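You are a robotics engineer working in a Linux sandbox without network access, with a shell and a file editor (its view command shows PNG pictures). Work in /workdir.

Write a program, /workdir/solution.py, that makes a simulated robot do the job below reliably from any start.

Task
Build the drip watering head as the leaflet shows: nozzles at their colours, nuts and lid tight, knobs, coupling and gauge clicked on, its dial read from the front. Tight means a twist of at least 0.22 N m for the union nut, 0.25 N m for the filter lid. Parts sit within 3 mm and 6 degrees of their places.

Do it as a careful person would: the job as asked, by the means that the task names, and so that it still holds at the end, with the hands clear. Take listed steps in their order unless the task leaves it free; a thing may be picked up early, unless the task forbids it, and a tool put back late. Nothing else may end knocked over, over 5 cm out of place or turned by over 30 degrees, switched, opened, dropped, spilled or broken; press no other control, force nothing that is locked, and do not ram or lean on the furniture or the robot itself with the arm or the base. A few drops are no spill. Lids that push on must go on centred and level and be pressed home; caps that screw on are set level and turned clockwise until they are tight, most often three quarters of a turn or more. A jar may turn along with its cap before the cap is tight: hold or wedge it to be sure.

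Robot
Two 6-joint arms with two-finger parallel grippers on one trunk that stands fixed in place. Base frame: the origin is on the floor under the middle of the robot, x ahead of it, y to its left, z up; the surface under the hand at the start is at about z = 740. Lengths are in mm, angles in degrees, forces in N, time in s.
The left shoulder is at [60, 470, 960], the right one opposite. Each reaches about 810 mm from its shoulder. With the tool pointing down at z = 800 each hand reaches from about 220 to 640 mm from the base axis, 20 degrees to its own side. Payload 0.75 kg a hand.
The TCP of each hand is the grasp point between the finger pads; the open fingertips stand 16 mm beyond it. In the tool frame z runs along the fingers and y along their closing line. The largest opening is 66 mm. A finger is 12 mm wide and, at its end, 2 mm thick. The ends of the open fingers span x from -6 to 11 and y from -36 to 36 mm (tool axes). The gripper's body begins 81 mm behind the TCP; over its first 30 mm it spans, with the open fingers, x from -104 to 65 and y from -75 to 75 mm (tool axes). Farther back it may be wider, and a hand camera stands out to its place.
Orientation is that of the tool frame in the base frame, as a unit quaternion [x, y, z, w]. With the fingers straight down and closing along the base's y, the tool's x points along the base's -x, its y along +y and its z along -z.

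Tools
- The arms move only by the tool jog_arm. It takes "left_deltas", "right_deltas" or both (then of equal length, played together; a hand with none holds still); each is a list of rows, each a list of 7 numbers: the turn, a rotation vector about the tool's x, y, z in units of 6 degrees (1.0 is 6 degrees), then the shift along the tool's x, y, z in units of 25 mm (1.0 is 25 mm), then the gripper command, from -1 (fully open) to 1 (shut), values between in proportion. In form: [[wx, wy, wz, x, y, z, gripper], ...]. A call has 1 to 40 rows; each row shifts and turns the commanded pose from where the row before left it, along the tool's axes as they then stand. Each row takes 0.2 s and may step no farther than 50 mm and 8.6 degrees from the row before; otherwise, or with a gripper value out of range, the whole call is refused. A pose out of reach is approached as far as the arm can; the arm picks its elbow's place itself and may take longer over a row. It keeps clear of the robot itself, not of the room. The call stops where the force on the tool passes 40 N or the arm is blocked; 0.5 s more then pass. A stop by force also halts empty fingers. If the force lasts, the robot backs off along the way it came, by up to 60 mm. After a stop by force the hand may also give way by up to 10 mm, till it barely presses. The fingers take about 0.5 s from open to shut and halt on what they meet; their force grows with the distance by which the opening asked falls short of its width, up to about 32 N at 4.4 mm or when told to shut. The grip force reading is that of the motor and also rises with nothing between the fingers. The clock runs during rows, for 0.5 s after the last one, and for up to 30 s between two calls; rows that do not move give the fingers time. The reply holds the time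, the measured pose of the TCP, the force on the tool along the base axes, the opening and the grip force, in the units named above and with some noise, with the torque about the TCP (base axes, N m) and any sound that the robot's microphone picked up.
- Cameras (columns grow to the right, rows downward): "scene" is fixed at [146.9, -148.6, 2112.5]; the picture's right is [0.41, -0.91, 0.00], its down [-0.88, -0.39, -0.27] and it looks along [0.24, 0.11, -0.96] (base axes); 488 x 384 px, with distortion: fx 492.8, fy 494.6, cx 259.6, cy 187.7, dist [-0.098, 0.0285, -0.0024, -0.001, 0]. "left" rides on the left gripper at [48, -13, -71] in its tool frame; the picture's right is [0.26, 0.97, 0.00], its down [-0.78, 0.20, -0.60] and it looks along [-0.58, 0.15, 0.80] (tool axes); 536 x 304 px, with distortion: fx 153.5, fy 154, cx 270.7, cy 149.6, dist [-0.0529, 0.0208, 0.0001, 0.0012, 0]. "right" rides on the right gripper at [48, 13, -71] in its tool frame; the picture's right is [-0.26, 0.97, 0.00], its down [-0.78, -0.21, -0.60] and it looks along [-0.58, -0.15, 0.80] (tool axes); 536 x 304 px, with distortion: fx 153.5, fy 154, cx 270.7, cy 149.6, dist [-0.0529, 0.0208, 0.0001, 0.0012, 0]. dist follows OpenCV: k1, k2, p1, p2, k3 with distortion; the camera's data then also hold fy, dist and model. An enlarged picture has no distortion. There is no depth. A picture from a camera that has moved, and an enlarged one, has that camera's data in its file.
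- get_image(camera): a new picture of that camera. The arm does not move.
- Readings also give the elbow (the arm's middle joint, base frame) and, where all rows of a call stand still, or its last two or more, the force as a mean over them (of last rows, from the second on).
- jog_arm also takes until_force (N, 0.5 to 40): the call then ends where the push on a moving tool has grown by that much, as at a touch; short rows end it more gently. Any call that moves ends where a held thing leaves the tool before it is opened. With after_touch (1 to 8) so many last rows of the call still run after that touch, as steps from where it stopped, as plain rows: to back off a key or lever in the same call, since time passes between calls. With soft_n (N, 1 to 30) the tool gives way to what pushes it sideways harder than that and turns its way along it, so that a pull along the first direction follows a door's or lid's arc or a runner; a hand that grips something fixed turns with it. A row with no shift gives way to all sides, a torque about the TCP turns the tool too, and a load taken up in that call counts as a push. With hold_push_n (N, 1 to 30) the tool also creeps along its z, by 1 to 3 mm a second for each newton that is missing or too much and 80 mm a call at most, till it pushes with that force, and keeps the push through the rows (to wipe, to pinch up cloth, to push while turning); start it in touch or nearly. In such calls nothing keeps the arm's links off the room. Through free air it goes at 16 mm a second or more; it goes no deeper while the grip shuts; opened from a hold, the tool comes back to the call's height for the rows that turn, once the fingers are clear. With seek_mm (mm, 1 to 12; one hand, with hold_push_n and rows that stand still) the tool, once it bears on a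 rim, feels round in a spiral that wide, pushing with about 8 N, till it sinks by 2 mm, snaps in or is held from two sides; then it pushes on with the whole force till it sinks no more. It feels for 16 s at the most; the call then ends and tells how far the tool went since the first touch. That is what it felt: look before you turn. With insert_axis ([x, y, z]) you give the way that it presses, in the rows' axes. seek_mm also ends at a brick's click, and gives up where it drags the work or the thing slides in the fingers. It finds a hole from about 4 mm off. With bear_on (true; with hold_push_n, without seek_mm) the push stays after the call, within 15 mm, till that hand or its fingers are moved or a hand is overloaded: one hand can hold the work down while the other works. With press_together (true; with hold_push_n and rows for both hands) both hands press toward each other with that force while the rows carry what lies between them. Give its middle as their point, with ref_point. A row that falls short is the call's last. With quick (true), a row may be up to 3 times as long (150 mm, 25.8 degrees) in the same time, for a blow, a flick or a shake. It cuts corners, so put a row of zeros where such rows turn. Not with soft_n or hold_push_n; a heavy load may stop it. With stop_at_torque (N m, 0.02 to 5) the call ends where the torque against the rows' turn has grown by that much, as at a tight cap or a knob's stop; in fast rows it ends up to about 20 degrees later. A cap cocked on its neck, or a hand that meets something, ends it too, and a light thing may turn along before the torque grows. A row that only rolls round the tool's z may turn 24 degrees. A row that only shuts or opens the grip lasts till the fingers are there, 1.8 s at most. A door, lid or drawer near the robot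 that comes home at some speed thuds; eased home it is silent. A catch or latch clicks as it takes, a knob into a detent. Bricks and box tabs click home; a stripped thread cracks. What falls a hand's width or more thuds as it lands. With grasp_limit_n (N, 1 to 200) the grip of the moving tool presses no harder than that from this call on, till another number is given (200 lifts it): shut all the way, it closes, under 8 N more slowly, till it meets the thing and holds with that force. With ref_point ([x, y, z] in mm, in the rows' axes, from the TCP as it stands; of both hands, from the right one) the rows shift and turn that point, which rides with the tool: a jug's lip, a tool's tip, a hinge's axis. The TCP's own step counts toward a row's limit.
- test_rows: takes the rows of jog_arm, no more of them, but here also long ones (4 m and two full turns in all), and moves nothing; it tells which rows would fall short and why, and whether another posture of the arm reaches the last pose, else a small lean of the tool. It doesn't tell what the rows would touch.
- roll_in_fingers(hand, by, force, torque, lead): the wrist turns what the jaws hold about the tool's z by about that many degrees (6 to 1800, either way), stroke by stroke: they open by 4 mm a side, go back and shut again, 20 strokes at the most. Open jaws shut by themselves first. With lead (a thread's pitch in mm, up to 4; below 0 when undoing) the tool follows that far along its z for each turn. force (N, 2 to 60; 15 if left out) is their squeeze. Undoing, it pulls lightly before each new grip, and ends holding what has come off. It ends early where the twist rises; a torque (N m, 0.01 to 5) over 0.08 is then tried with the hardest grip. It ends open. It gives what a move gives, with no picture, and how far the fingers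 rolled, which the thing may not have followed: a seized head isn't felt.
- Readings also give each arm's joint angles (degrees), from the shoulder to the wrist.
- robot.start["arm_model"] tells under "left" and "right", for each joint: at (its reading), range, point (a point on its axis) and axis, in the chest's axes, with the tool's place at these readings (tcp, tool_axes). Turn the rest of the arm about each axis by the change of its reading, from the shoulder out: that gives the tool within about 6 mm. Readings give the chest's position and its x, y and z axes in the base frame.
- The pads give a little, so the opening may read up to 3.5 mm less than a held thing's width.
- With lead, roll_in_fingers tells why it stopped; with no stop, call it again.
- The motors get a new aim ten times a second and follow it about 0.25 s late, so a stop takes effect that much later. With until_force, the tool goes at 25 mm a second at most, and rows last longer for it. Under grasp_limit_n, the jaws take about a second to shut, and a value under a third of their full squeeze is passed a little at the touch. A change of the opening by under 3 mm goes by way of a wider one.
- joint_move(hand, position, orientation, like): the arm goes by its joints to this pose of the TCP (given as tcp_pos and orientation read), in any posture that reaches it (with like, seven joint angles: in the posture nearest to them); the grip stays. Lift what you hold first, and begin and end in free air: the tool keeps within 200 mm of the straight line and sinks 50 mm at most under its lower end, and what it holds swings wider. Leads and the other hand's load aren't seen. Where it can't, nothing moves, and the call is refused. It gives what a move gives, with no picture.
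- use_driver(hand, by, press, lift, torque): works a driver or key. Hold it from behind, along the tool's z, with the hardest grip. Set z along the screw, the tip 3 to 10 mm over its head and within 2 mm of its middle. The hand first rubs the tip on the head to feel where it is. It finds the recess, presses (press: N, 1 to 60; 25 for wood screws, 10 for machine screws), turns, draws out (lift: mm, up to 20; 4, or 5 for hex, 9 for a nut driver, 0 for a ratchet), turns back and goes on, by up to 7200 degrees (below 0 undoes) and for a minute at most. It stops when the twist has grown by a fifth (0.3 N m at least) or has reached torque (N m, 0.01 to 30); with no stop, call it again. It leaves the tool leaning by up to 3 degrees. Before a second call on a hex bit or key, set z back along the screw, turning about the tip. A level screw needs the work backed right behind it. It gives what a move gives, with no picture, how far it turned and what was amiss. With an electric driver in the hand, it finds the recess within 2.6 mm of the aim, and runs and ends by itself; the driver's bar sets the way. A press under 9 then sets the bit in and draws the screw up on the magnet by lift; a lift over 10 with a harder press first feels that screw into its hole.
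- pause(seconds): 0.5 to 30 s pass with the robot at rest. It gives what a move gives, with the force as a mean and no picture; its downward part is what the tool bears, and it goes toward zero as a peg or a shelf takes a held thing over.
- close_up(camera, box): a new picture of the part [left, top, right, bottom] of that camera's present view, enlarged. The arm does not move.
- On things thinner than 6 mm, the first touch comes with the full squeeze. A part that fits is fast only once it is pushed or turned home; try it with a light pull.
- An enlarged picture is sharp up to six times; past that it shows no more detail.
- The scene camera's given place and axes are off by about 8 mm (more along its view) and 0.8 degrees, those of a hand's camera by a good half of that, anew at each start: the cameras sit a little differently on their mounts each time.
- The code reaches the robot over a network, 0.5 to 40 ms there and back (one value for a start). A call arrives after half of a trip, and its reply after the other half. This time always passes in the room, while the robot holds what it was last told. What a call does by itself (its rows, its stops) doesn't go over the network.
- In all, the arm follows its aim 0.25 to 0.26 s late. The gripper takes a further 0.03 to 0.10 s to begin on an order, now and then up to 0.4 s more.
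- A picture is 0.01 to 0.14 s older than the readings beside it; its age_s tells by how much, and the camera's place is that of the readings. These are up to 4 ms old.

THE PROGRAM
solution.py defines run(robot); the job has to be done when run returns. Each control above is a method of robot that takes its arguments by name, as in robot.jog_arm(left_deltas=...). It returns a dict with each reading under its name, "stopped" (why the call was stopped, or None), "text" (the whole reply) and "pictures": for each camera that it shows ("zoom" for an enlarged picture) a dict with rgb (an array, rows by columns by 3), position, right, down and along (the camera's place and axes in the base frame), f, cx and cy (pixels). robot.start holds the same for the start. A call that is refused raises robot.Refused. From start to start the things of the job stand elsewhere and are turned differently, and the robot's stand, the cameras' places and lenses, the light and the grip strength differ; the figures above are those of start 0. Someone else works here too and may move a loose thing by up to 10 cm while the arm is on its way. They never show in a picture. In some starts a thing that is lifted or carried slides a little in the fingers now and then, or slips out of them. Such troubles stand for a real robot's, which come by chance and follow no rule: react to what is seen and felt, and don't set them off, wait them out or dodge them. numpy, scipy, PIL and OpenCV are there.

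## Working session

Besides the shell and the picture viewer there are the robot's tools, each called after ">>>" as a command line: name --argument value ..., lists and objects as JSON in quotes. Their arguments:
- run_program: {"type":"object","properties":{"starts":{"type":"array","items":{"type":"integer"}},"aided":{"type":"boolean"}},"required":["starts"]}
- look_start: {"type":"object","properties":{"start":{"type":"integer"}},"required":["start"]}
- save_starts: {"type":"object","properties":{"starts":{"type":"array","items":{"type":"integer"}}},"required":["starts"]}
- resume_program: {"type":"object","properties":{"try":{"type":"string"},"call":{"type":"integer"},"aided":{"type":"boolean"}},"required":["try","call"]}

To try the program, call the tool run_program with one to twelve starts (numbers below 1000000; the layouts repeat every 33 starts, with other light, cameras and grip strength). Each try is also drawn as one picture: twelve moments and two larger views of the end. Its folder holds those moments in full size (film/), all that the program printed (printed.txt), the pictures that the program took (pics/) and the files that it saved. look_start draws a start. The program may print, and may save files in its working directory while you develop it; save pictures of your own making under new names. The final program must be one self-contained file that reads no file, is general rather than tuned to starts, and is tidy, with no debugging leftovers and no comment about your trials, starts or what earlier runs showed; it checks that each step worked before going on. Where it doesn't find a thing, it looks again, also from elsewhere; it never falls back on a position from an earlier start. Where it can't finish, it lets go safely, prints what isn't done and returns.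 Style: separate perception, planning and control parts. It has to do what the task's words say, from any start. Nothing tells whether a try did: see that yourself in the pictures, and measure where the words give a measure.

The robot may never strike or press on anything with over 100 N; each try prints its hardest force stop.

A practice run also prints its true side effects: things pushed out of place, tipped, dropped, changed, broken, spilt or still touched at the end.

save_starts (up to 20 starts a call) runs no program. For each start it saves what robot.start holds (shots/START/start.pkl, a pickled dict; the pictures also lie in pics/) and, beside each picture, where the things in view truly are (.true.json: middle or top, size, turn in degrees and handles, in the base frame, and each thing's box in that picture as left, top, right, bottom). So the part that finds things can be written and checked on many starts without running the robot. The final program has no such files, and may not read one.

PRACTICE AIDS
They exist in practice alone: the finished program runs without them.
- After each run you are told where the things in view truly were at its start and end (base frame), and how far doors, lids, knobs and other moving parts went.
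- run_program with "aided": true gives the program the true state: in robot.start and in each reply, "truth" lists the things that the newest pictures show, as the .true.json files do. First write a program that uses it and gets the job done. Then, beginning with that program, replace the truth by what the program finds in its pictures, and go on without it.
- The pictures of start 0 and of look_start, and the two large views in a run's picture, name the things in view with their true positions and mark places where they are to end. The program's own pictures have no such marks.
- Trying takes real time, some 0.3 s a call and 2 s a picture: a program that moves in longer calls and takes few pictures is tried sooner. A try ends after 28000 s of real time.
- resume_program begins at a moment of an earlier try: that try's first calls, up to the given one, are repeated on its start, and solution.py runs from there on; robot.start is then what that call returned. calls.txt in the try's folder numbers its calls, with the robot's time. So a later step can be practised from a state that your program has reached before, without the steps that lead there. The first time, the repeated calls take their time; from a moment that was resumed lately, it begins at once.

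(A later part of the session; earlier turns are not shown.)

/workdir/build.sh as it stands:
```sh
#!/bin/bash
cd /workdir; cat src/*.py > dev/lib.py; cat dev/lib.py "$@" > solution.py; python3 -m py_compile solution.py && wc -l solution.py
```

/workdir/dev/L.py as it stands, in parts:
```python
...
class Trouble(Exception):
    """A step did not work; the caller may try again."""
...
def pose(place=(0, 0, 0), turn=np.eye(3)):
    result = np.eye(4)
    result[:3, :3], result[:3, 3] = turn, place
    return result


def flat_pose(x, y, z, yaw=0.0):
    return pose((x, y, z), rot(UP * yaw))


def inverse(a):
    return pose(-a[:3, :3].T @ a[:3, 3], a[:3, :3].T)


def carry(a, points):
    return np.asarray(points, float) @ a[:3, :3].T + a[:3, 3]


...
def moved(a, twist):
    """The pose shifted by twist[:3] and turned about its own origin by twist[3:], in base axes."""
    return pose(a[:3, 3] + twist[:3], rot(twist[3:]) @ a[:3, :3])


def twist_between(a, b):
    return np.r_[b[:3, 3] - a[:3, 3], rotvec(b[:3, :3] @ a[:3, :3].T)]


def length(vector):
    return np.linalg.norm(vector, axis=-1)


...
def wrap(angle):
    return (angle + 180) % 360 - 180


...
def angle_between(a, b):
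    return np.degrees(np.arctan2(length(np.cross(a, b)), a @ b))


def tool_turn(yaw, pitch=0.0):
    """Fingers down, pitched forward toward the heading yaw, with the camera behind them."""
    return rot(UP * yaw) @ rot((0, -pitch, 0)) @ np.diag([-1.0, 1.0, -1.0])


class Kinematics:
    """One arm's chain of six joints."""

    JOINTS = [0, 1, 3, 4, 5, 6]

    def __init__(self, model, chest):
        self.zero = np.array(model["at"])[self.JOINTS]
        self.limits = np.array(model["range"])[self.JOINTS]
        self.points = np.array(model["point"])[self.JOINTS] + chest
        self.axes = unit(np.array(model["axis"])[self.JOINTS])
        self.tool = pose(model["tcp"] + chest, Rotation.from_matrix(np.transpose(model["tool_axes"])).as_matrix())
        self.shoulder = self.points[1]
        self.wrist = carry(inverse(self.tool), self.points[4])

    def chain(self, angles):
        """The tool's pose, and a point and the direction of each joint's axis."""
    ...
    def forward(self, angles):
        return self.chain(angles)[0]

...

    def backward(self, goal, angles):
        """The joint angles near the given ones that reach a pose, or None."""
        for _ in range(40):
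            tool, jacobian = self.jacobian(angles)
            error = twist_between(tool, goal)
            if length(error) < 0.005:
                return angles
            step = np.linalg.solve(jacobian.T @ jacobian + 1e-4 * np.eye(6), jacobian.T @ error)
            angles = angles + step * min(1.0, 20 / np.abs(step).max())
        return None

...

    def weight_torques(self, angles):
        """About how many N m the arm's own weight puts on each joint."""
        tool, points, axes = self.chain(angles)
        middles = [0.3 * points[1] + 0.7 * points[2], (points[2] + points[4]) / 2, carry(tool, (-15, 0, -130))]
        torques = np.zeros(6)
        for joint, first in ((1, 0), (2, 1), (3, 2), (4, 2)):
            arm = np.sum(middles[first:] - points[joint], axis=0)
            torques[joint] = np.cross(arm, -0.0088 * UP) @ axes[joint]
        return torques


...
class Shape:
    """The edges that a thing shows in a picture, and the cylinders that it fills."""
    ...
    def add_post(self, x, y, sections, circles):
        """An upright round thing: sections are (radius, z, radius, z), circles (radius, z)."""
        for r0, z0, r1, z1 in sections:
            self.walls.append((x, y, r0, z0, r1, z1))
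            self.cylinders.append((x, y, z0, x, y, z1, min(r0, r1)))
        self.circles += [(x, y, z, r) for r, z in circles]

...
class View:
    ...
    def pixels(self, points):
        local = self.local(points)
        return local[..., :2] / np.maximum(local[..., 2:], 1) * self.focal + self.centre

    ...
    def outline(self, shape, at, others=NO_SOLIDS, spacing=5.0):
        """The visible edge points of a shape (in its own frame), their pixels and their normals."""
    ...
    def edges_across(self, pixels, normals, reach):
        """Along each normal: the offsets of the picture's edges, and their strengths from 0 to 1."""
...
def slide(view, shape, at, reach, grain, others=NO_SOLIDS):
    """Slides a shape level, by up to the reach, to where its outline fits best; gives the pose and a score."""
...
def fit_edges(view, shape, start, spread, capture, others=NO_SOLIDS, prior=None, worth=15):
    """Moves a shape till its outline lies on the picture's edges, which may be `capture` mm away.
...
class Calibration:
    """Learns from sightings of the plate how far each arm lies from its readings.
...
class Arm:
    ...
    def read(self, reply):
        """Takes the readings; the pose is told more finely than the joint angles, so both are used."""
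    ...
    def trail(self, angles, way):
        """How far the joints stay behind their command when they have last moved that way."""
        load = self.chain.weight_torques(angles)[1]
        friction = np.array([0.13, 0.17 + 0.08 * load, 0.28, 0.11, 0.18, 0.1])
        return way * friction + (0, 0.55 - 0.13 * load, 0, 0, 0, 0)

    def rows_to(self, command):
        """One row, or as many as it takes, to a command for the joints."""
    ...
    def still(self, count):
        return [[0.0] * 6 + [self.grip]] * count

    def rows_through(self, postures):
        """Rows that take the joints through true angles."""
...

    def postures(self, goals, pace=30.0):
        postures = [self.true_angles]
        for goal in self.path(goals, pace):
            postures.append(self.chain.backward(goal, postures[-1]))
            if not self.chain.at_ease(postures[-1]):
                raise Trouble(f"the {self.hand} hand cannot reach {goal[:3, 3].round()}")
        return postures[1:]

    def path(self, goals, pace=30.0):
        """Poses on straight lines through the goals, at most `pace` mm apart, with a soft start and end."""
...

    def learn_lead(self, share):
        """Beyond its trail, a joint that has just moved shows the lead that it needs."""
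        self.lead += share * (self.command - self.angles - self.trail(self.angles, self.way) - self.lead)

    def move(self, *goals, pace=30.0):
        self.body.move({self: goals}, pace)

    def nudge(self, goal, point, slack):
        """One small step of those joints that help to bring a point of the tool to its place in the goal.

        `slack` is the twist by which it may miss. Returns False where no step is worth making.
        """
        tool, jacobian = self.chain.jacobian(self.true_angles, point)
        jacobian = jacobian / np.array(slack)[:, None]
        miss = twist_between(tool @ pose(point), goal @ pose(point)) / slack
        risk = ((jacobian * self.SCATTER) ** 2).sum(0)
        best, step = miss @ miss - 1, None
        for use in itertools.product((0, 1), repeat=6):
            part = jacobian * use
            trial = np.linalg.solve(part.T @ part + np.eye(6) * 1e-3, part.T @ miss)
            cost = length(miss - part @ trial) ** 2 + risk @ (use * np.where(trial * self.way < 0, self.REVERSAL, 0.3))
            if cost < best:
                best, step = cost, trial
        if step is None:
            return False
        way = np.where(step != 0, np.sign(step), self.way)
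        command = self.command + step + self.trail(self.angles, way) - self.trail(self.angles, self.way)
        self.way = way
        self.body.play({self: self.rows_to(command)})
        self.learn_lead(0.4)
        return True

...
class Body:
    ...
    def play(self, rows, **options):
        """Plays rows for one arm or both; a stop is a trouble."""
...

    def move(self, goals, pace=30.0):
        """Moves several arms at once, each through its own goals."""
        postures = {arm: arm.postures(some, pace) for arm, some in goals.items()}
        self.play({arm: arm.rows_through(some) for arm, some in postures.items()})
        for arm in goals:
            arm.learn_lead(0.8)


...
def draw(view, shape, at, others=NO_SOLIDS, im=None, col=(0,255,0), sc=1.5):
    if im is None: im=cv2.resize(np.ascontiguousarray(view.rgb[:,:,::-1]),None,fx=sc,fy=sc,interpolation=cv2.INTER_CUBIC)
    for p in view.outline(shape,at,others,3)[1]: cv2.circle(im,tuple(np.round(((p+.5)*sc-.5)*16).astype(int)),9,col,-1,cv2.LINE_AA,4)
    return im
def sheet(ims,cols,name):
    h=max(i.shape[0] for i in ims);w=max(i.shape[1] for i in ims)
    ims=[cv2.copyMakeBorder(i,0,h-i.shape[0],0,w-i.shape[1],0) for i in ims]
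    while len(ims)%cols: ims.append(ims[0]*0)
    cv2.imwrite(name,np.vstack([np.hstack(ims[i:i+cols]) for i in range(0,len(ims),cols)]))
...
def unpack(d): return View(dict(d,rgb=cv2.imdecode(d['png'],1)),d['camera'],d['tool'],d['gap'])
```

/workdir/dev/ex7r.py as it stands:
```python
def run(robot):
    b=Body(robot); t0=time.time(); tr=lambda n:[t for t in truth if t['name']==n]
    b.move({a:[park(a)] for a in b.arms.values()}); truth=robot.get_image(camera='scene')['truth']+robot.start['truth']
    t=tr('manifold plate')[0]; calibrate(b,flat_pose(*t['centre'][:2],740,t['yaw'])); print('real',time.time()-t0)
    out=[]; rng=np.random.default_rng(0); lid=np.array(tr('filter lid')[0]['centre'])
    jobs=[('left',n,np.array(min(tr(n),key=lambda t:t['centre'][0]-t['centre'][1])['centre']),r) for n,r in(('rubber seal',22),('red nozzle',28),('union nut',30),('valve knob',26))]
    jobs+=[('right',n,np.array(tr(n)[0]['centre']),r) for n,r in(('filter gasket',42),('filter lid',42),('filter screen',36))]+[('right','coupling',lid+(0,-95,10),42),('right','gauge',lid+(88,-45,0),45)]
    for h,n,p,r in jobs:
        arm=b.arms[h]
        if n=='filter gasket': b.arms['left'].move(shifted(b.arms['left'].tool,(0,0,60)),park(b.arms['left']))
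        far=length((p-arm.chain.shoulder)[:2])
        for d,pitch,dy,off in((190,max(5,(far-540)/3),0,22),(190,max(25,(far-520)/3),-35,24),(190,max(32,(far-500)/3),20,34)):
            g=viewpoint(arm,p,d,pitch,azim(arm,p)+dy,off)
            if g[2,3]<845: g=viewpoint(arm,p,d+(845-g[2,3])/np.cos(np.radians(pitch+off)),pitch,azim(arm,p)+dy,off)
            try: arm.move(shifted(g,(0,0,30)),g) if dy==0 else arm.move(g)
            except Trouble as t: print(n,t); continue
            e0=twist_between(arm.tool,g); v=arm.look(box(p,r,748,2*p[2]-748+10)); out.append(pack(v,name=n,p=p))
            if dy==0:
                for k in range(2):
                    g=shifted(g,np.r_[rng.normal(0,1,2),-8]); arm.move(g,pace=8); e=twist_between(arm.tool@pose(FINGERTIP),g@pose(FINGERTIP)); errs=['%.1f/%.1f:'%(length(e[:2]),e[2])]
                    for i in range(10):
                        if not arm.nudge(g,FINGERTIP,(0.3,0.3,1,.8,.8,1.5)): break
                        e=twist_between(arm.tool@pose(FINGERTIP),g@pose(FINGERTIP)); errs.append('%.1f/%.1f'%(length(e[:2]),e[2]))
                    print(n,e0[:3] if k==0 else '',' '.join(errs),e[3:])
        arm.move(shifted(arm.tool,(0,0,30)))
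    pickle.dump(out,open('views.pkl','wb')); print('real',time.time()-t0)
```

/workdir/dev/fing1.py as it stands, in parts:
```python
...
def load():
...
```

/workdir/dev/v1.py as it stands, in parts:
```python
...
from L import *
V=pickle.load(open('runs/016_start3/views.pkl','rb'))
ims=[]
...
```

View /workdir/dev/t.png

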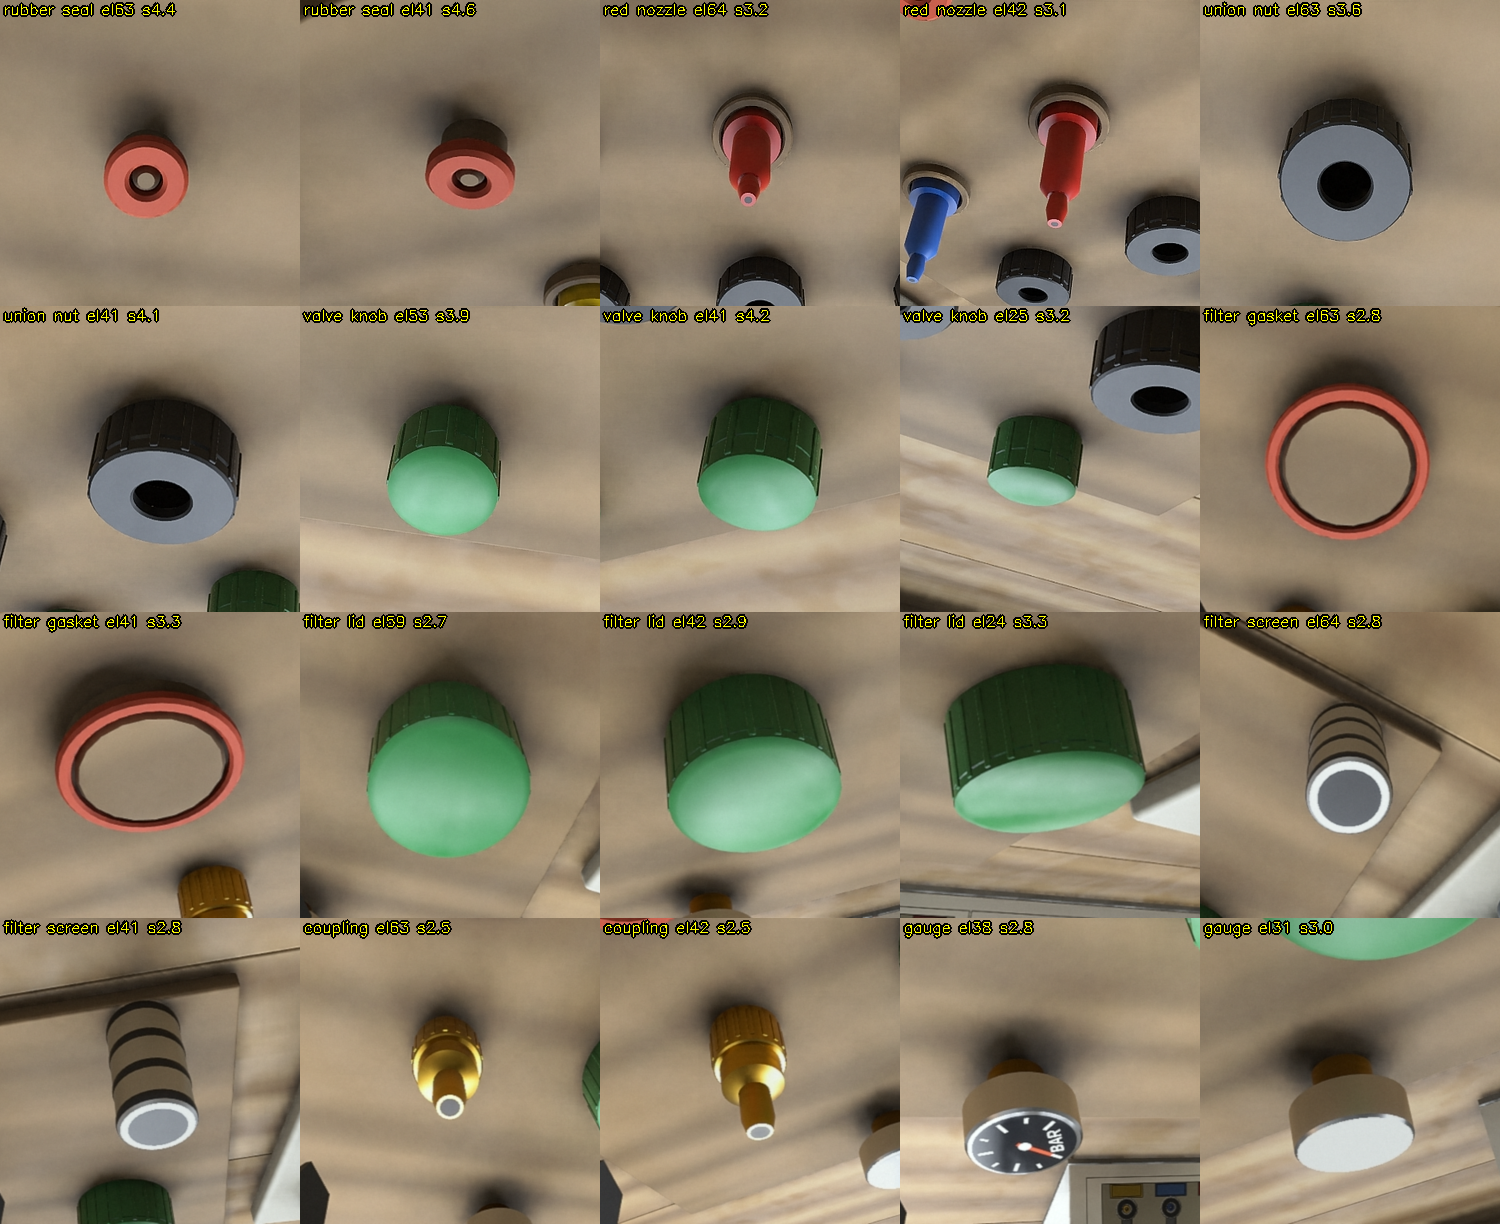

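```bash
cd /workdir; cat > dev/prof.py <<'EOF'
import sys; sys.path.insert(0,'dev')
from L import *
from scipy.optimize import minimize
V=pickle.load(open('runs/016_start3/views.pkl','rb'))+pickle.load(open('runs/016_start16/views.pkl','rb'))
def lathe(prof,circles):
    s=Shape(); s.add_post(0,0,[(*a,*b) for a,b in zip(prof,prof[1:]) if b[1]-a[1]>0.3],circles); return s
M={
'rubber seal':(755,dict(r=10,c=.8,ri=4.2,rt=9.3),lambda p:([(p['r'],.7),(p['r'],5-p['c'])],[(p['r'],.7),(p['rt'],5),(p['ri'],5)])),
'red nozzle':(748,dict(rf=10,hf=6,rb=6,hb=32,rn=3.3,hn=36,ht=42,rt=2,h=46),lambda p:([(p['rf'],0),(p['rf'],p['hf']),(p['rb'],p['hf']),(p['rb'],p['hb']),(p['rn'],p['hn']),(p['rn'],p['ht']),(p['rt'],p['h'])],[(p['rf'],p['hf']),(p['rt'],p['h'])])),
'union nut':(748,dict(r=18,rt=17.3,ri=7,h=16),lambda p:([(p['r'],0),(p['r'],p['h']-.5)],[(p['r'],0),(p['rt'],p['h']),(p['ri'],p['h'])])),
'valve knob':(748,dict(r=14,rt=13.5,h=20),lambda p:([(p['r'],0),(p['r'],p['h']-.5)],[(p['r'],0),(p['rt'],p['h'])])),
'filter lid':(748,dict(r=29,rt=28.5,h=30),lambda p:([(p['r'],0),(p['r'],p['h']-.5)],[(p['r'],0),(p['rt'],p['h'])])),
'filter gasket':(755,dict(r=29,rt=28.4,ri=25),lambda p:([(p['r'],.6),(p['r'],3.4)],[(p['r'],.6),(p['rt'],4),(p['ri'],4)])),
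'filter screen':(748,dict(r=14,ri=11,rt=13.5,a=3,b=15,c=18,d=30,e=33,f=45,h=48),lambda p:([(p['r'],0),(p['r'],p['h']-.5)],[(p['r'],z) for z in(0,p['a'],p['b'],p['c'],p['d'],p['e'],p['f'])]+[(p['rt'],p['h']),(p['ri'],p['h'])])),
'coupling':(748,dict(r=15,a=18,r2=12.5,b=28,r3=6.5,c=34,d=48,rt=5,h=52),lambda p:([(p['r'],0),(p['r'],p['a']),(p['r2'],p['a']),(p['r2'],p['b']),(p['r3'],p['c']),(p['r3'],p['d']),(p['rt'],p['h'])],[(p['r'],0),(p['r'],p['a']),(p['r2'],p['b']),(p['rt'],p['h'])])),
'gauge':(748,dict(r1=11,a=16,r=21,h=30,rt=20),lambda p:([(p['r1'],0),(p['r1'],p['a']),(p['r'],p['a']),(p['r'],p['h']-.5)],[(p['r1'],0),(p['r'],p['a']),(p['rt'],p['h'])])),
}
def score(v,s,X,w):
    _,px,n=v.outline(s,X,spacing=3)
    if len(px)<5: return 0
    wh,st=v.edges_across(px,n,int(3*w)+1); return (st*np.exp(-.5*(wh/w)**2)).max(1).mean()
ims=[]
for name in sys.argv[1:]:
    z,p,f=M[name]; vs=[(unpack(d),flat_pose(*d['p'][:2],z)) for d in V if d['name']==name and not(name=='filter screen' and d['p'][2]<760)]
    s=lathe(*f(p)); Xs=[]
    for v,X in vs:
        X,_=slide(v,s,X,25,.7); Xs.append(X)
    for w in(3,2,1.5,1,1):
        s=lathe(*f(p)); Xs=[fit_edges(v,s,X,[5,5,.7,.01,.01,.01],w/3,prior=pose((*X[:2,3],z))).pose for (v,_),X in zip(vs,Xs)]
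        for k in p:
            ts=np.linspace(-1,1,9)*w*.5; sc=[np.mean([score(v,lathe(*f(dict(p,**{k:p[k]+t}))),X,w) for (v,_),X in zip(vs,Xs)]) for t in ts]
            p[k]=p[k]+ts[np.argmax(sc)]
    s=lathe(*f(p)); print(name,{k:round(float(x),2) for k,x in p.items()},[X[:3,3].round(1).tolist() for X in Xs],['%.2f'%fit_edges(v,s,X,[5,5,.7,.01,.01,.01],.5).score for (v,_),X in zip(vs,Xs)])
    for (v,_),X in list(zip(vs,Xs))[:2]:
        im=draw(v,s,X,sc=1.8); c=v.pixels(X[:3,3]+(0,0,12))*1.8; x=int(np.clip(c[0]-190,0,im.shape[1]-380)); y=int(np.clip(c[1]-190,0,im.shape[0]-380)); ims.append(im[y:y+380,x:x+380])
sheet(ims,4,'dev/t.png')
EOF
export OMP_NUM_THREADS=1 OPENBLAS_NUM_THREADS=1; python3 dev/prof.py 'rubber seal' 'red nozzle' 'filter screen' coupling gauge 'filter gasket'
```

```text
rubber seal {'r': 10.0, 'c': -0.45, 'ri': -0.05, 'rt': 5.05} [[448.0, 399.5, 754.6], [449.9, 398.9, 755.0], [438.9, 400.0, 752.5], [435.3, 398.3, 750.9]] ['0.97', '1.00', '0.97', '1.00']
red nozzle {'rf': 10.0, 'hf': 6.75, 'rb': 6.38, 'hb': 32.38, 'rn': 2.92, 'hn': 34.75, 'ht': 43.56, 'rt': 1.62, 'h': 45.31} [[511.7, 329.4, 747.8], [513.9, 327.8, 748.4], [505.7, 329.2, 747.4], [498.1, 332.3, 747.1]] ['0.93', '0.92', '0.92', '0.55']
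filter screen {'r': 14.0, 'ri': 10.25, 'rt': 12.94, 'a': 5.12, 'b': 15.0, 'c': 18.69, 'd': 29.12, 'e': 32.88, 'f': 46.25, 'h': 47.5} [[409.9, -143.3, 748.2], [407.9, -143.5, 747.8]] ['0.85', '0.90']
coupling {'r': 14.31, 'a': 19.06, 'r2': 12.38, 'b': 28.88, 'r3': 6.31, 'c': 30.94, 'd': 48.62, 'rt': 3.5, 'h': 50.88} [[546.3, -265.9, 748.1], [545.6, -265.0, 748.6], [531.5, -268.0, 748.8], [532.2, -267.5, 749.0]] ['0.86', '0.79', '0.83', '0.79']
gauge {'r1': 10.94, 'a': 15.0, 'r': 21.44, 'h': 30.75, 'rt': 20.5} [[647.1, -224.5, 749.3], [645.5, -222.0, 750.3], [622.5, -215.8, 750.6], [621.2, -212.3, 751.6]] ['0.88', '0.95', '0.95', '0.93']
filter gasket {'r': 27.75, 'rt': 28.4, 'ri': 25.38} [[457.2, -260.5, 753.3], [456.4, -260.4, 753.3], [442.8, -261.0, 755.4], [442.3, -259.7, 755.7]] ['0.82', '0.85', '0.86', '0.88']
```

View /workdir/dev/t.png

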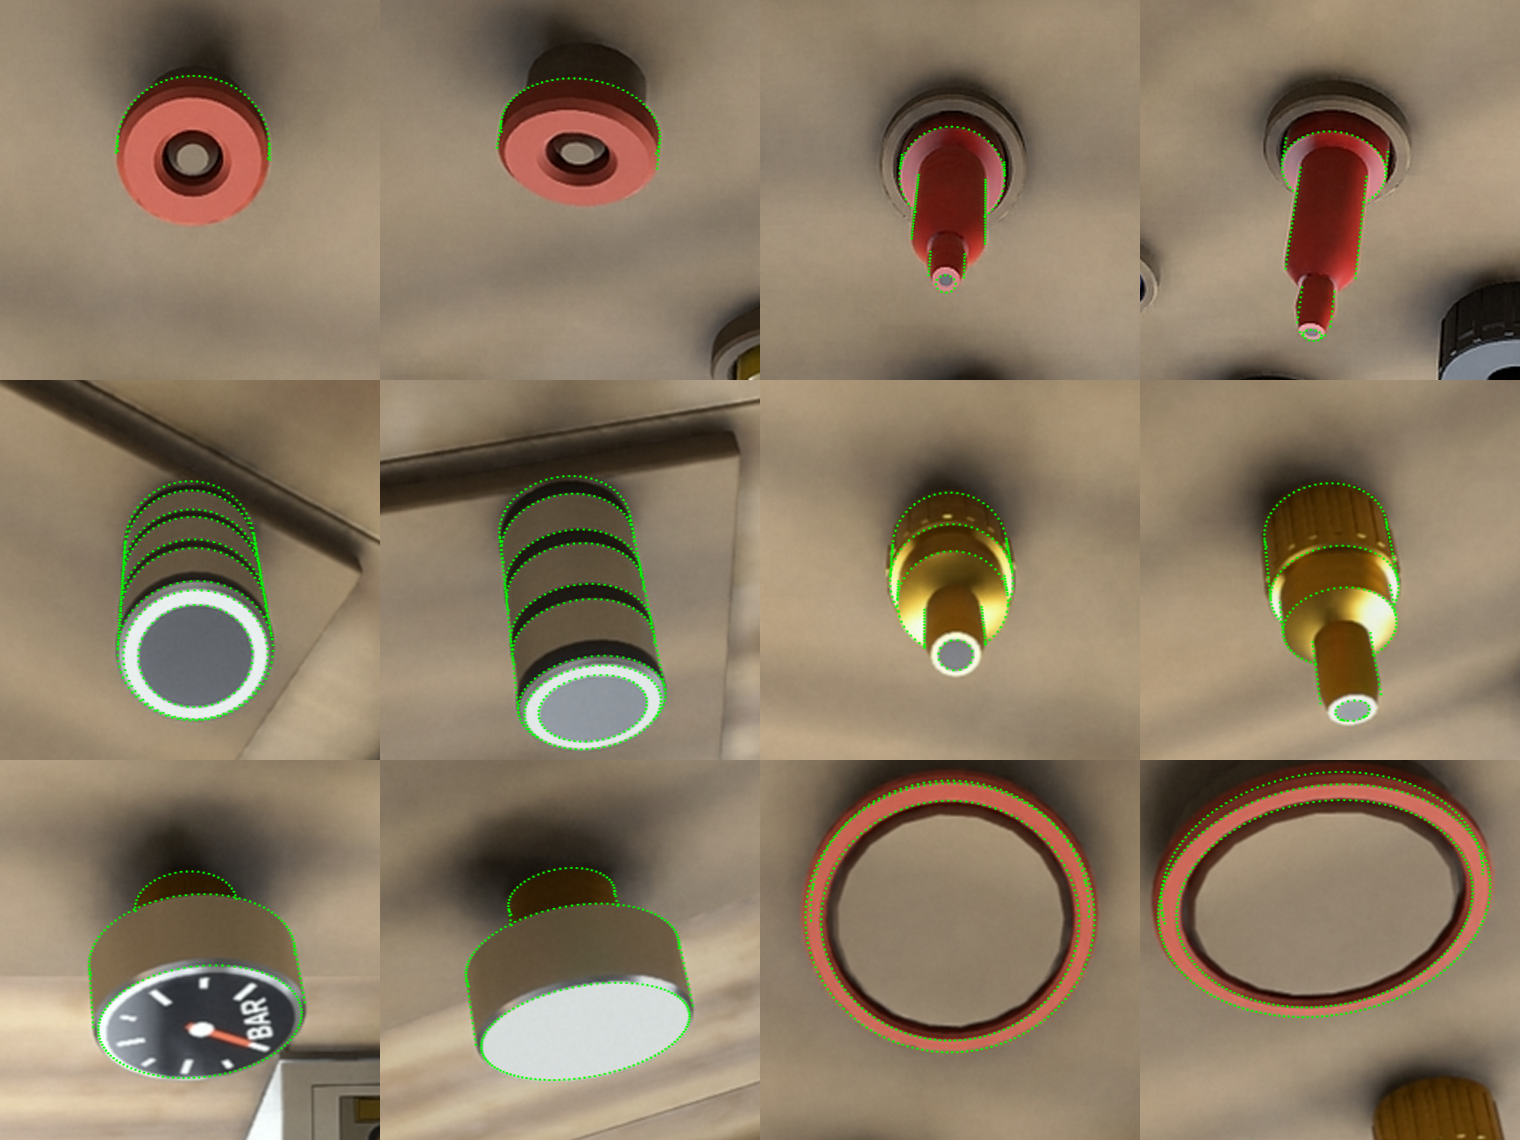

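```bash
cd /workdir; python3 - <<'EOF'
s=open('dev/prof.py').read()
s=s.replace("dict(r=10,c=.8,ri=4.2,rt=9.3),lambda p:([(p['r'],.7),(p['r'],5-p['c'])],[(p['r'],.7),(p['rt'],5),(p['ri'],5)])","dict(ri=4.5,rt=9.1,lo=1),lambda p:([(10,p['lo']),(10,4)],[(10,p['lo']),(p['rt'],5),(p['ri'],5)])")
s=s.replace("dict(r=29,rt=28.4,ri=25),lambda p:([(p['r'],.6),(p['r'],3.4)],[(p['r'],.6),(p['rt'],4),(p['ri'],4)])","dict(rt=28.2,ri=25,lo=.9),lambda p:([(29,p['lo']),(29,3.1)],[(29,p['lo']),(p['rt'],4),(p['ri'],4)])")
s=s.replace("[5,5,.7,.01,.01,.01]","[8,8,4,.3,.3,.01]")
s=s.replace("dict(r=18,rt=17.3,ri=7,h=16),lambda p:([(p['r'],0),(p['r'],p['h']-.5)],[(p['r'],0),(p['rt'],p['h']),(p['ri'],p['h'])])","dict(r=17.7,rt=17.3,ri=7.2,lo=.5),lambda p:([(p['r'],p['lo']),(p['r'],15)],[(17.5,p['lo']),(p['rt'],16),(p['ri'],16)])")
s=s.replace("dict(r=14,rt=13.5,h=20),lambda p:([(p['r'],0),(p['r'],p['h']-.5)],[(p['r'],0),(p['rt'],p['h'])])","dict(r=13.8,rt=13.4,lo=.5),lambda p:([(p['r'],p['lo']),(p['r'],19)],[(13.6,p['lo']),(p['rt'],20)])")
s=s.replace("dict(r=29,rt=28.5,h=30),lambda p:([(p['r'],0),(p['r'],p['h']-.5)],[(p['r'],0),(p['rt'],p['h'])])","dict(r=28.8,rt=28.3,lo=.5),lambda p:([(p['r'],p['lo']),(p['r'],29)],[(28.6,p['lo']),(p['rt'],30)])")
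s=s.replace("for w in(3,2,1.5,1,1)","for w in(1.5,1,1,.7,.7)").replace("w/3,prior","w,prior")
s=s.replace("im=draw(v,s,X,sc=1.8); c=v.pixels(X[:3,3]+(0,0,12))*1.8","im=draw(v,s,X,sc=2); c=v.pixels(X[:3,3]+(0,0,6))*2")
open('dev/prof.py','w').write(s)
EOF
export OMP_NUM_THREADS=1 OPENBLAS_NUM_THREADS=1; python3 dev/prof.py 'rubber seal' 'filter gasket' 'union nut' 'valve knob' 'filter lid'; grep -h -o '"name": "[a-z ]*", [^}]*' shots/0/pics/*scene*.true.json | cut -c1-200 | sort -u | head -20
```

```text
rubber seal {'ri': 4.88, 'rt': 9.0, 'lo': 0.81} [[447.4, 399.5, 756.0], [449.2, 399.4, 755.6], [439.7, 400.0, 750.6], [438.3, 396.0, 746.6]] ['0.94', '0.95', '0.93', '0.93']
filter gasket {'rt': 28.01, 'ri': 25.09, 'lo': 0.62} [[456.4, -260.6, 754.9], [454.8, -260.0, 754.7], [441.9, -261.2, 757.3], [440.4, -259.3, 757.5]] ['0.84', '0.94', '0.91', '0.95']
union nut {'r': 18.07, 'rt': 17.11, 'ri': 7.39, 'lo': 0.5} [[578.7, 404.2, 752.1], [579.1, 407.1, 752.2], [564.8, 384.3, 748.0], [561.6, 384.2, 744.6]] ['0.98', '0.96', '1.00', '0.98']
valve knob {'r': 14.18, 'rt': 13.61, 'lo': 1.85} [[644.8, 399.1, 750.4], [645.3, 401.8, 750.1], [646.4, 397.0, 750.5], [641.8, 397.3, 746.3], [640.6, 398.0, 744.4], [635.9, 395.2, 744.4]] ['0.92', '0.91', '0.85', '0.92', '0.91', '0.89']
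filter lid {'r': 29.18, 'rt': 28.51, 'lo': 1.12} [[547.1, -170.8, 745.6], [546.4, -170.3, 745.3], [545.8, -171.8, 744.6], [532.0, -173.4, 746.4], [532.1, -171.8, 746.7]] ['0.96', '0.87', '0.87', '0.97', '0.89']
"name": "blue nozzle", "centre": [505.0, 260.0, 771.0], "size": [20.0, 20.0, 46.0], "yaw": -90.0, "tilt": 0, "foot_top_z": [748.0, 794.0], "box": [176, 138, 183, 147]
"name": "filter gasket", "centre": [442.0, -257.0, 757.0], "size": [58.0, 58.0, 4.0], "yaw": -91.0, "tilt": 0, "foot_top_z": [755.0, 759.0], "box": [327, 224, 345, 245]
"name": "filter lid", "centre": [534.0, -168.0, 763.0], "size": [58.0, 58.0, 30.0], "yaw": -91.0, "tilt": 0, "foot_top_z": [748.0, 778.0], "box": [316, 183, 329, 204]
"name": "filter screen", "centre": [617.0, -327.0, 772.0], "size": [28.0, 28.0, 48.0], "yaw": -9.0, "tilt": 0, "foot_top_z": [748.0, 796.0], "box": [375, 181, 389, 195]
"name": "manifold plate", "centre": [572.0, 48.0, 779.0], "size": [240.0, 200.0, 79.0], "yaw": -92.0, "tilt": 0, "foot_top_z": [740.0, 819.0], "box": [202, 107, 306, 198]
"name": "red nozzle", "centre": [505.0, 330.0, 771.0], "size": [20.0, 20.0, 46.0], "yaw": -90.0, "tilt": 0, "foot_top_z": [748.0, 794.0], "box": [154, 128, 162, 138]
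"name": "rubber seal", "centre": [440.0, 260.0, 757.0], "size": [20.0, 20.0, 5.0], "yaw": -90.0, "tilt": 0, "foot_top_z": [755.0, 760.0]
"name": "rubber seal", "centre": [440.0, 330.0, 757.0], "size": [20.0, 20.0, 5.0], "yaw": -90.0, "tilt": 0, "foot_top_z": [755.0, 760.0], "box": [144, 150, 152, 156]
"name": "rubber seal", "centre": [440.0, 400.0, 757.0], "size": [20.0, 20.0, 5.0], "yaw": -90.0, "tilt": 0, "foot_top_z": [755.0, 760.0], "box": [123, 140, 130, 147]
"name": "union nut", "centre": [575.0, 255.0, 756.0], "size": [36.0, 36.0, 16.0], "yaw": -90.0, "tilt": 0, "foot_top_z": [748.0, 764.0], "box": [184, 117, 198, 130]
"name": "union nut", "centre": [575.0, 330.0, 756.0], "size": [36.0, 36.0, 16.0], "yaw": -90.0, "tilt": 0, "foot_top_z": [748.0, 764.0], "box": [162, 108, 176, 120]
"name": "union nut", "centre": [575.0, 405.0, 756.0], "size": [36.0, 36.0, 16.0], "yaw": -90.0, "tilt": 0, "foot_top_z": [748.0, 764.0], "box": [140, 98, 154, 112]
"name": "valve knob", "centre": [643.0, 330.0, 758.0], "size": [28.0, 28.0, 20.0], "yaw": -90.0, "tilt": 0, "foot_top_z": [748.0, 768.0], "box": [174, 89, 185, 101]
"name": "valve knob", "centre": [643.0, 400.0, 758.0], "size": [28.0, 28.0, 20.0], "yaw": -90.0, "tilt": 0, "foot_top_z": [748.0, 768.0], "box": [154, 80, 164, 92]
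"name": "valve knob", "centre": [655.0, 245.0, 758.0], "size": [28.0, 28.0, 20.0], "yaw": 162.0, "tilt": 0, "foot_top_z": [748.0, 768.0], "box": [201, 97, 211, 108]
"name": "yellow nozzle", "centre": [505.0, 400.0, 771.0], "size": [20.0, 20.0, 46.0], "yaw": -90.0, "tilt": 0, "foot_top_z": [748.0, 794.0], "box": [133, 120, 141, 129]
```

View /workdir/dev/t.png

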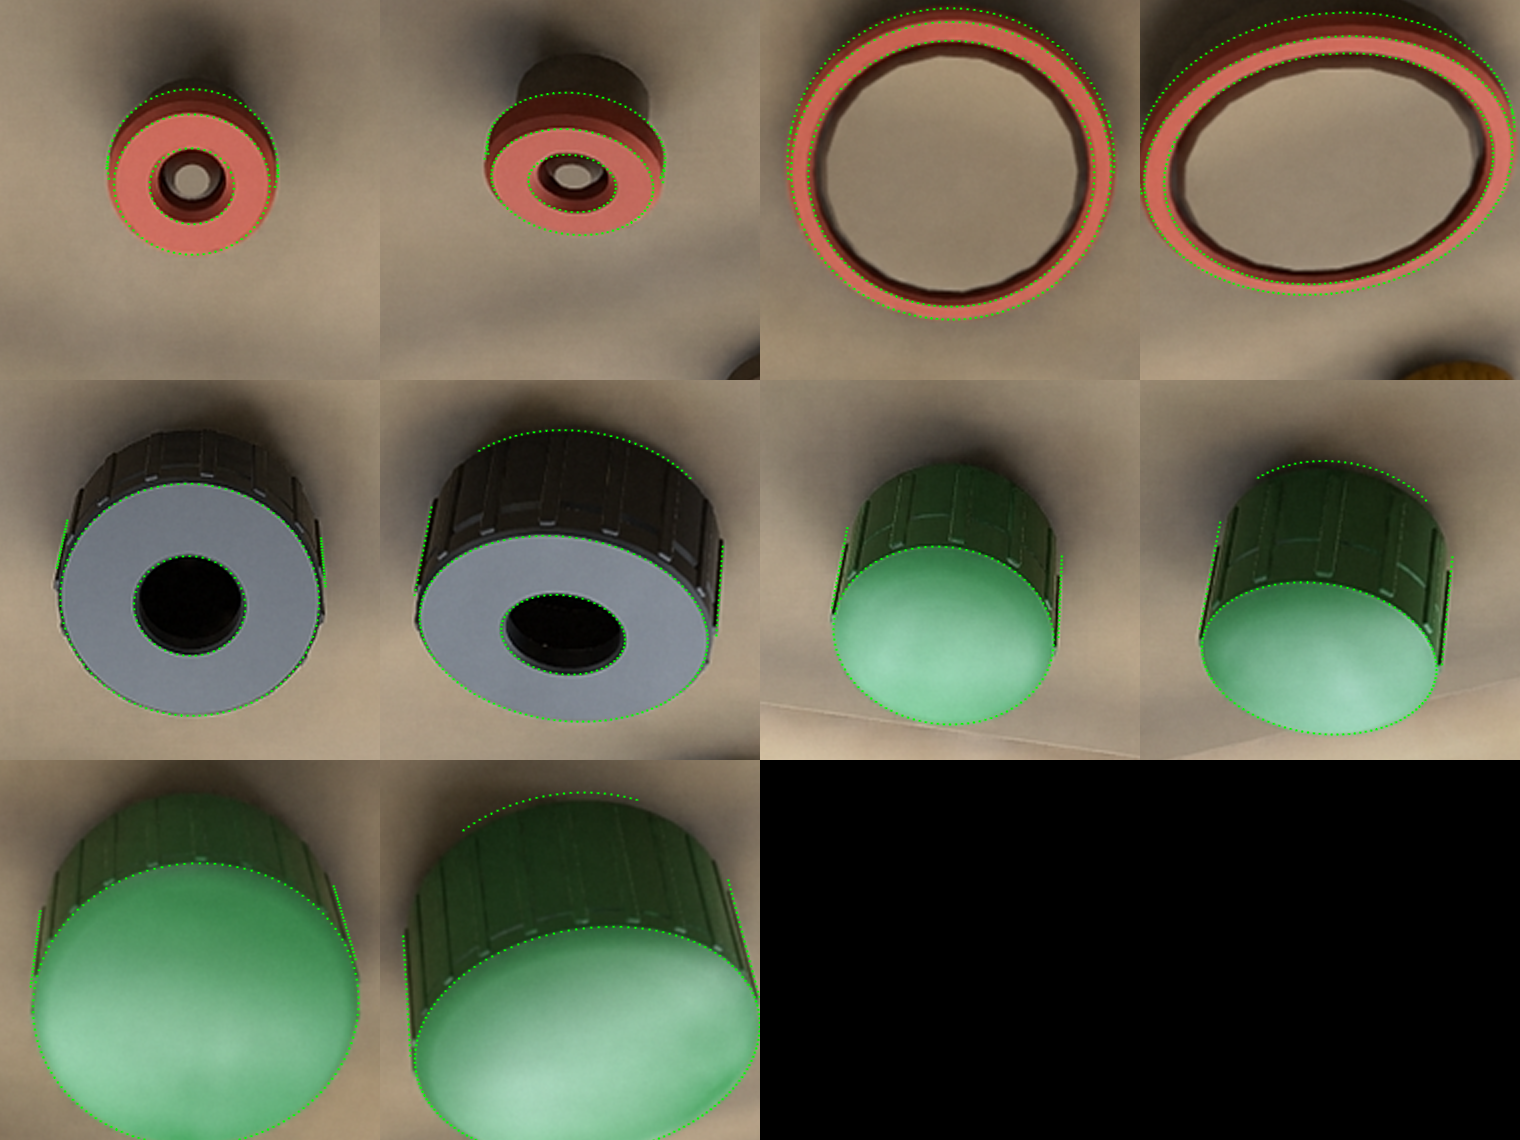

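```bash
cd /workdir; python3 - <<'EOF'
import json,glob
seen={}
for s in range(33):
    T={}
    for f in glob.glob('shots/%d/pics/*.true.json'%s):
        d=json.load(open(f)); d=d if isinstance(d,list) else d.get('things',d)
        for t in d: T.setdefault(t['name'],set()).add((*t['centre'],t['yaw']))
    p=list(T.get('manifold plate',[()]))[0]; sc=list(T.get('filter screen',[()]))[0]; k=T.get('valve knob',[])
    print(s,[int(x) for x in p if x!=779],'scr',[int(x) for x in sc[:3]],'knobs',sorted((int(a[0]),int(a[1])) for a in k),'lid',[(int(a[0]),int(a[1])) for a in T.get('filter lid',[])])
EOF
```

```text
0 [572, 48, -92] scr [617, -327, 772] knobs [(643, 330), (643, 400), (655, 245)] lid [(534, -168)]
1 [435, 94, 166] scr [650, -81, 772] knobs [(693, 310), (693, 380), (693, 450)] lid [(578, -125)]
2 [541, 46, -97] scr [580, -333, 772] knobs [(643, 260), (643, 330), (643, 400)] lid [(534, -171)]
3 [506, 44, -96] scr [408, -143, 772] knobs [(643, 330), (643, 400), (661, 251)] lid [(545, -170)]
4 [532, -44, -89] scr [429, -425, 772] knobs [(633, 179), (643, 230), (643, 300)] lid [(502, -262)]
5 [563, 39, -89] scr [308, -200, 764] knobs [(643, 260), (643, 330), (643, 400)] lid [(545, -170)]
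6 [536, 41, -86] scr [334, 84, 764] knobs [(634, 385), (643, 260), (643, 330)] lid [(503, -227)]
7 [510, 101, -166] scr [624, -86, 772] knobs [(643, 450), (658, 317), (662, 399)] lid [(537, -119)]
8 [548, -61, -86] scr [688, -377, 754] knobs [(643, 160), (643, 230), (643, 300)] lid [(529, -275)]
9 [533, -52, -91] scr [564, -212, 772] knobs [(625, 171), (643, 230), (643, 300)] lid [(544, -271)]
10 [513, -6, -95] scr [287, -171, 764] knobs [(693, 220), (693, 280), (694, 362)] lid [(595, -220)]
11 [394, 100, -94] scr [599, 183, 764] knobs [(643, 453), (650, 395), (660, 308)] lid [(514, -114)]
12 [395, -32, 179] scr [469, -405, 772] knobs [(643, 210), (643, 280), (643, 350)] lid [(545, -220)]
13 [545, 100, -86] scr [652, -59, 772] knobs [(643, 450), (659, 393), (662, 297)] lid [(536, -121)]
14 [485, 40, -165] scr [445, -147, 772] knobs [(632, 333), (643, 249), (645, 389)] lid [(523, -209)]
15 [487, 90, -2] scr [332, -119, 764] knobs [(630, 457), (636, 394), (643, 310)] lid [(545, -120)]
16 [518, 40, 13] scr [349, -183, 754] knobs [(640, 249), (643, 330), (643, 400)] lid [(534, -171)]
17 [527, 96, 94] scr [648, -263, 772] knobs [(688, 385), (688, 455), (689, 315)] lid [(594, -123)]
18 [544, 56, 0] scr [617, -118, 772] knobs [(643, 260), (643, 330), (643, 400)] lid [(535, -164)]
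19 [406, -71, -1] scr [505, -212, 772] knobs [(643, 160), (643, 300), (657, 227)] lid [(545, -270)]
20 [533, 44, -89] scr [361, -187, 764] knobs [(627, 386), (643, 260), (643, 330)] lid [(536, -155)]
21 [541, 49, -87] scr [389, -123, 772] knobs [(643, 260), (643, 400), (659, 321)] lid [(526, -164)]
22 [492, -47, -168] scr [327, -211, 764] knobs [(643, 160), (643, 230), (643, 300)] lid [(534, -257)]
23 [525, 38, -86] scr [350, 122, 764] knobs [(633, 399), (635, 329), (638, 259)] lid [(545, -170)]
24 [534, 49, -87] scr [336, 70, 764] knobs [(625, 262), (643, 330), (643, 400)] lid [(545, -170)]
25 [363, 45, 98] scr [643, -281, 772] knobs [(643, 260), (643, 400), (657, 332)] lid [(545, -170)]
26 [518, 43, -87] scr [342, -150, 764] knobs [(643, 260), (643, 400), (655, 331)] lid [(545, -170)]
27 [542, 46, -90] scr [562, -333, 772] knobs [(643, 260), (643, 330), (643, 400)] lid [(509, -166)]
28 [536, 96, -97] scr [379, -7, 764] knobs [(631, 441), (643, 310), (643, 380)] lid [(545, -120)]
29 [400, -3, -83] scr [586, 37, 764] knobs [(686, 369), (693, 210), (704, 270)] lid [(595, -220)]
30 [556, 52, -88] scr [370, 40, 764] knobs [(643, 330), (643, 400), (650, 278)] lid [(540, -152)]
31 [449, 47, -95] scr [423, -349, 772] knobs [(643, 330), (643, 400), (661, 246)] lid [(545, -170)]
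32 [491, -11, -89] scr [635, -337, 772] knobs [(643, 210), (643, 280), (643, 350)] lid [(545, -220)]
```

```bash
cd /workdir; python3 - <<'EOF'
s=open('src/10_geometry.py').read()
s=s.replace('''def tool_turn(yaw''','''def swing(axis, a, b):
    """The angle about an axis that brings direction a nearest to direction b."""
    return np.degrees(np.arctan2(np.cross(a, b) @ axis, a @ b - (a @ axis) * (b @ axis)))


def tool_turn(yaw''')
s=s.replace('''        self.wrist = carry(inverse(self.tool), self.points[4])
''','''        self.wrist = carry(inverse(self.tool), self.points[4])
        self.links = length(self.points[[2, 4]] - self.points[[1, 2]])
''')
a=s.index('    def backward(self'); b=s.index('    def weight_torques(self')
s=s[:a]+'''    def span(self, goal):
        """How far the wrist is from the shoulder in a pose."""
        return length(carry(goal, self.wrist) - self.shoulder)

    def backward(self, goal):
        """The joint angles for a pose; None near a joint's end, a stretched elbow or a straight wrist."""
        wrist, span, (upper, lower) = carry(goal, self.wrist), self.span(goal), self.links
        if not 200 < span < self.REACH:
            return None
        angles = self.zero.copy()
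        angles[2] = np.degrees(np.arccos((span ** 2 - upper ** 2 - lower ** 2) / (2 * upper * lower)))
        for joint in (0, 1):
            _, points, axes = self.chain(angles)
            angles[joint] += swing(axes[joint], points[4] - points[joint], wrist - points[joint])
        _, points, _ = self.chain(angles)
        angles[4] = angle_between(points[4] - points[2], goal[:3, 2])
        if angles[4] < 15:
            return None
        for joint, column in ((3, 2), (5, 0)):
            tool, _, axes = self.chain(angles)
            angles[joint] = wrap(angles[joint] + swing(axes[joint], tool[:3, column], goal[:3, column]))
        for _ in range(2):
            tool, jacobian = self.jacobian(angles)
            angles += np.linalg.solve(jacobian, twist_between(tool, goal))
        return angles if ((angles > self.limits[:, 0] + 8) & (angles < self.limits[:, 1] - 8)).all() else None

'''+s[b:]
s=s.replace('''    JOINTS = [0, 1, 3, 4, 5, 6]
''','''    JOINTS = [0, 1, 3, 4, 5, 6]
    REACH = 594.0
''')
open('src/10_geometry.py','w').write(s)

s=open('src/20_models.py').read()
s+='''

def lathe(profile, circles):
    """A round part from its outline and its visible circles, both as (radius, z)."""
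    shape = Shape()
    shape.add_post(0, 0, [(*a, *b) for a, b in zip(profile, profile[1:]) if b[1] > a[1]], circles)
    return shape


@dataclass(eq=False)
class Kind:
    """A kind of part. Its frame lies in the middle of its underside."""
    name: str
    shape: Shape
    radius: float
    height: float
    grip_width: float
    grip_height: float      # of the fingertips over its underside
    squeeze: float
    raised: float = 0.0     # how high its holder keeps it over the board


SCREEN = Kind("filter screen", lathe([(14, 0), (14, 47.5)], [(14, z) for z in (0.5, 5, 15, 19, 29, 33, 43)]
                                     + [(13, 48), (10.3, 48)]), 14, 48, 28, 37, 20)
GASKET = Kind("filter gasket", lathe([(29, 1), (29, 3)], [(29, 0.9), (28, 4), (25, 4)]), 29, 4, 58, 0.5, 4, raised=7)
LID = Kind("filter lid", lathe([(28.9, 0.5), (28.9, 29)], [(28.7, 0.5), (28.4, 30)]), 29, 30, 58, 14, 30)
COUPLING = Kind("coupling", lathe([(14.6, 0), (14.6, 19.5), (12.4, 19.5), (12.4, 29), (6.3, 33), (6.3, 47), (5, 52)],
                                  [(14.5, 0.5), (14.3, 19.5), (12.4, 29), (3.6, 52)]), 15, 52, 30, 8, 30)
GAUGE = Kind("gauge", lathe([(11, 0), (11, 16), (21.7, 16), (21.7, 31)], [(11, 0.3), (21.7, 16), (20.7, 32)]),
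             22, 32, 44, 19, 30)
KNOB = Kind("valve knob", lathe([(13.9, 0.5), (13.9, 19)], [(13.7, 0.7), (13.45, 20)]), 14, 20, 28, 9, 30)
SEAL = Kind("rubber seal", lathe([(10, 1), (10, 4)], [(10, 0.9), (9, 5), (5, 5)]), 10, 5, 20, 1.5, 6, raised=7)
NOZZLE = Kind("nozzle", lathe([(10, 0), (10, 6.8), (6.4, 6.8), (6.4, 32.5), (2.9, 35), (2.9, 43), (2.2, 46)],
                              [(10, 6.8), (2.2, 46)]), 10, 46, 13, 21, 20)
NUT = Kind("union nut", lathe([(17.8, 0.5), (17.8, 15)], [(17.6, 0.5), (17.05, 16), (7.4, 16)]), 18, 16, 36, 5, 30)
'''
open('src/20_models.py','w').write(s)

s=open('src/60_control.py').read()
a=s.index('    def postures(self'); b=s.index('    def learn_lead(self')
s=s[:a]+'''    def posture(self, goal):
        angles = self.chain.backward(goal)
        if angles is None:
            raise Trouble(f"the {self.hand} hand cannot reach {goal[:3, 3].round()}")
        return angles

    def way_through(self, corners, pace):
        """Postures through the given ones, about `pace` mm apart, with a soft start and end."""
        corners = np.array([self.true_angles, *corners])
        tools = [self.chain.forward(angles) for angles in corners]
        steps = [max(length(twist_between(a, b)[:3]) / pace, 1e-6) for a, b in zip(tools, tools[1:])]
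        marks = np.r_[0, np.cumsum(np.maximum(steps, np.abs(np.diff(corners, axis=0)).max(1) / 7))]
        count = int(marks[-1]) + 1 + 2 * (marks[-1] > 0.3)
        speeds = np.minimum(np.minimum(np.arange(count) + 1.5, count - np.arange(count) - 0.3), 3)
        if speeds.max() * marks[-1] > 1.15 * speeds.sum():
            speeds = np.insert(speeds, count // 2, speeds.max())
        stops = np.cumsum(speeds) / speeds.sum() * marks[-1]
        return np.column_stack([np.interp(stops, marks, joint) for joint in corners.T])

    def straight(self, goals):
        """Postures on straight lines through the goals."""
        corners, postures = [self.tool, *goals], []
        for a, b in zip(corners, corners[1:]):
            twist = twist_between(a, b)
            count = int(max(length(twist[:3]) / 15, length(twist[3:]) / 5)) + 1
            postures += [self.posture(moved(a, twist * k / count)) for k in range(1, count + 1)]
        return postures

    def relax(self):
        """Rows that take the strain off the shoulder and the elbow, which would otherwise creep on."""
        way = self.way * (1, 0, 0, 1, 1, 1)
        command = self.command + self.trail(self.angles, way) - self.trail(self.angles, self.way)
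        self.way = way
        return self.still(1) + self.rows_to(command)

'''+s[b:]
s=s.replace('''    def move(self, *goals, pace=30.0):
        self.body.move({self: goals}, pace)
''','''    def move(self, *goals, pace=30.0, rest=True):
        self.body.move({self: self.straight(goals)}, pace, rest)
''')
s=s.replace("np.where(trial * self.way < 0, self.REVERSAL, 0.3)","np.where(trial * self.way > 0, 0.3, self.REVERSAL)")
s=s.replace('''        command = self.command + step + self.trail(self.angles, way) - self.trail(self.angles, self.way)
        self.way = way
        self.body.play({self: self.rows_to(command)})
''','''        command = self.command + step + self.trail(self.angles, way) - self.trail(self.angles, self.way)
        self.way = way
        rows = self.rows_to(command - 0.4 * step) + self.rows_to(command)
        self.body.play({self: rows + (self.relax() if step[1:3].any() else [])})
''')
a=s.index('    def move(self, goals, pace')
s=s[:a]+'''    def move(self, postures, pace=30.0, rest=True):
        """Moves one arm or both at once, each through its own postures."""
        self.play({arm: arm.rows_through(arm.way_through(some, pace)) + (arm.relax() if rest else [])
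                   for arm, some in postures.items()})
        for arm in postures:
            arm.learn_lead(0.8)
'''
open('src/60_control.py','w').write(s)
EOF
./build.sh; cat dev/lib.py dev/dbg.py > dev/L.py; cat > dev/t1.py <<'EOF'
import sys; sys.path.insert(0,'dev')
from L import *
st=pickle.load(open('shots/3/start.pkl','rb')); c=Calibration(st); rng=np.random.default_rng(0)
for h,K in c.arms.items():
    t0=time.time(); bad=0; E=[]
    for i in range(200):
        q=np.array([rng.uniform(-40,90),rng.uniform(-20,50),rng.uniform(30,130),rng.uniform(-150,150),rng.uniform(20,110),rng.uniform(-160,160)])
        r=K.backward(K.forward(q))
        if r is None: bad+=1
        else: E.append(abs(r-q).max())
    print(h,bad,np.percentile(E,[50,95,100]),(time.time()-t0)/200,K.links)
EOF
OMP_NUM_THREADS=1 python3 dev/t1.py
```

```text
786 solution.py
left 7 [0.01 0.32 0.53] 0.0010536706447601318 [305.9  300.01]
right 14 [0.01 0.21 0.47] 0.0010454869270324707 [305.83 300.05]
```

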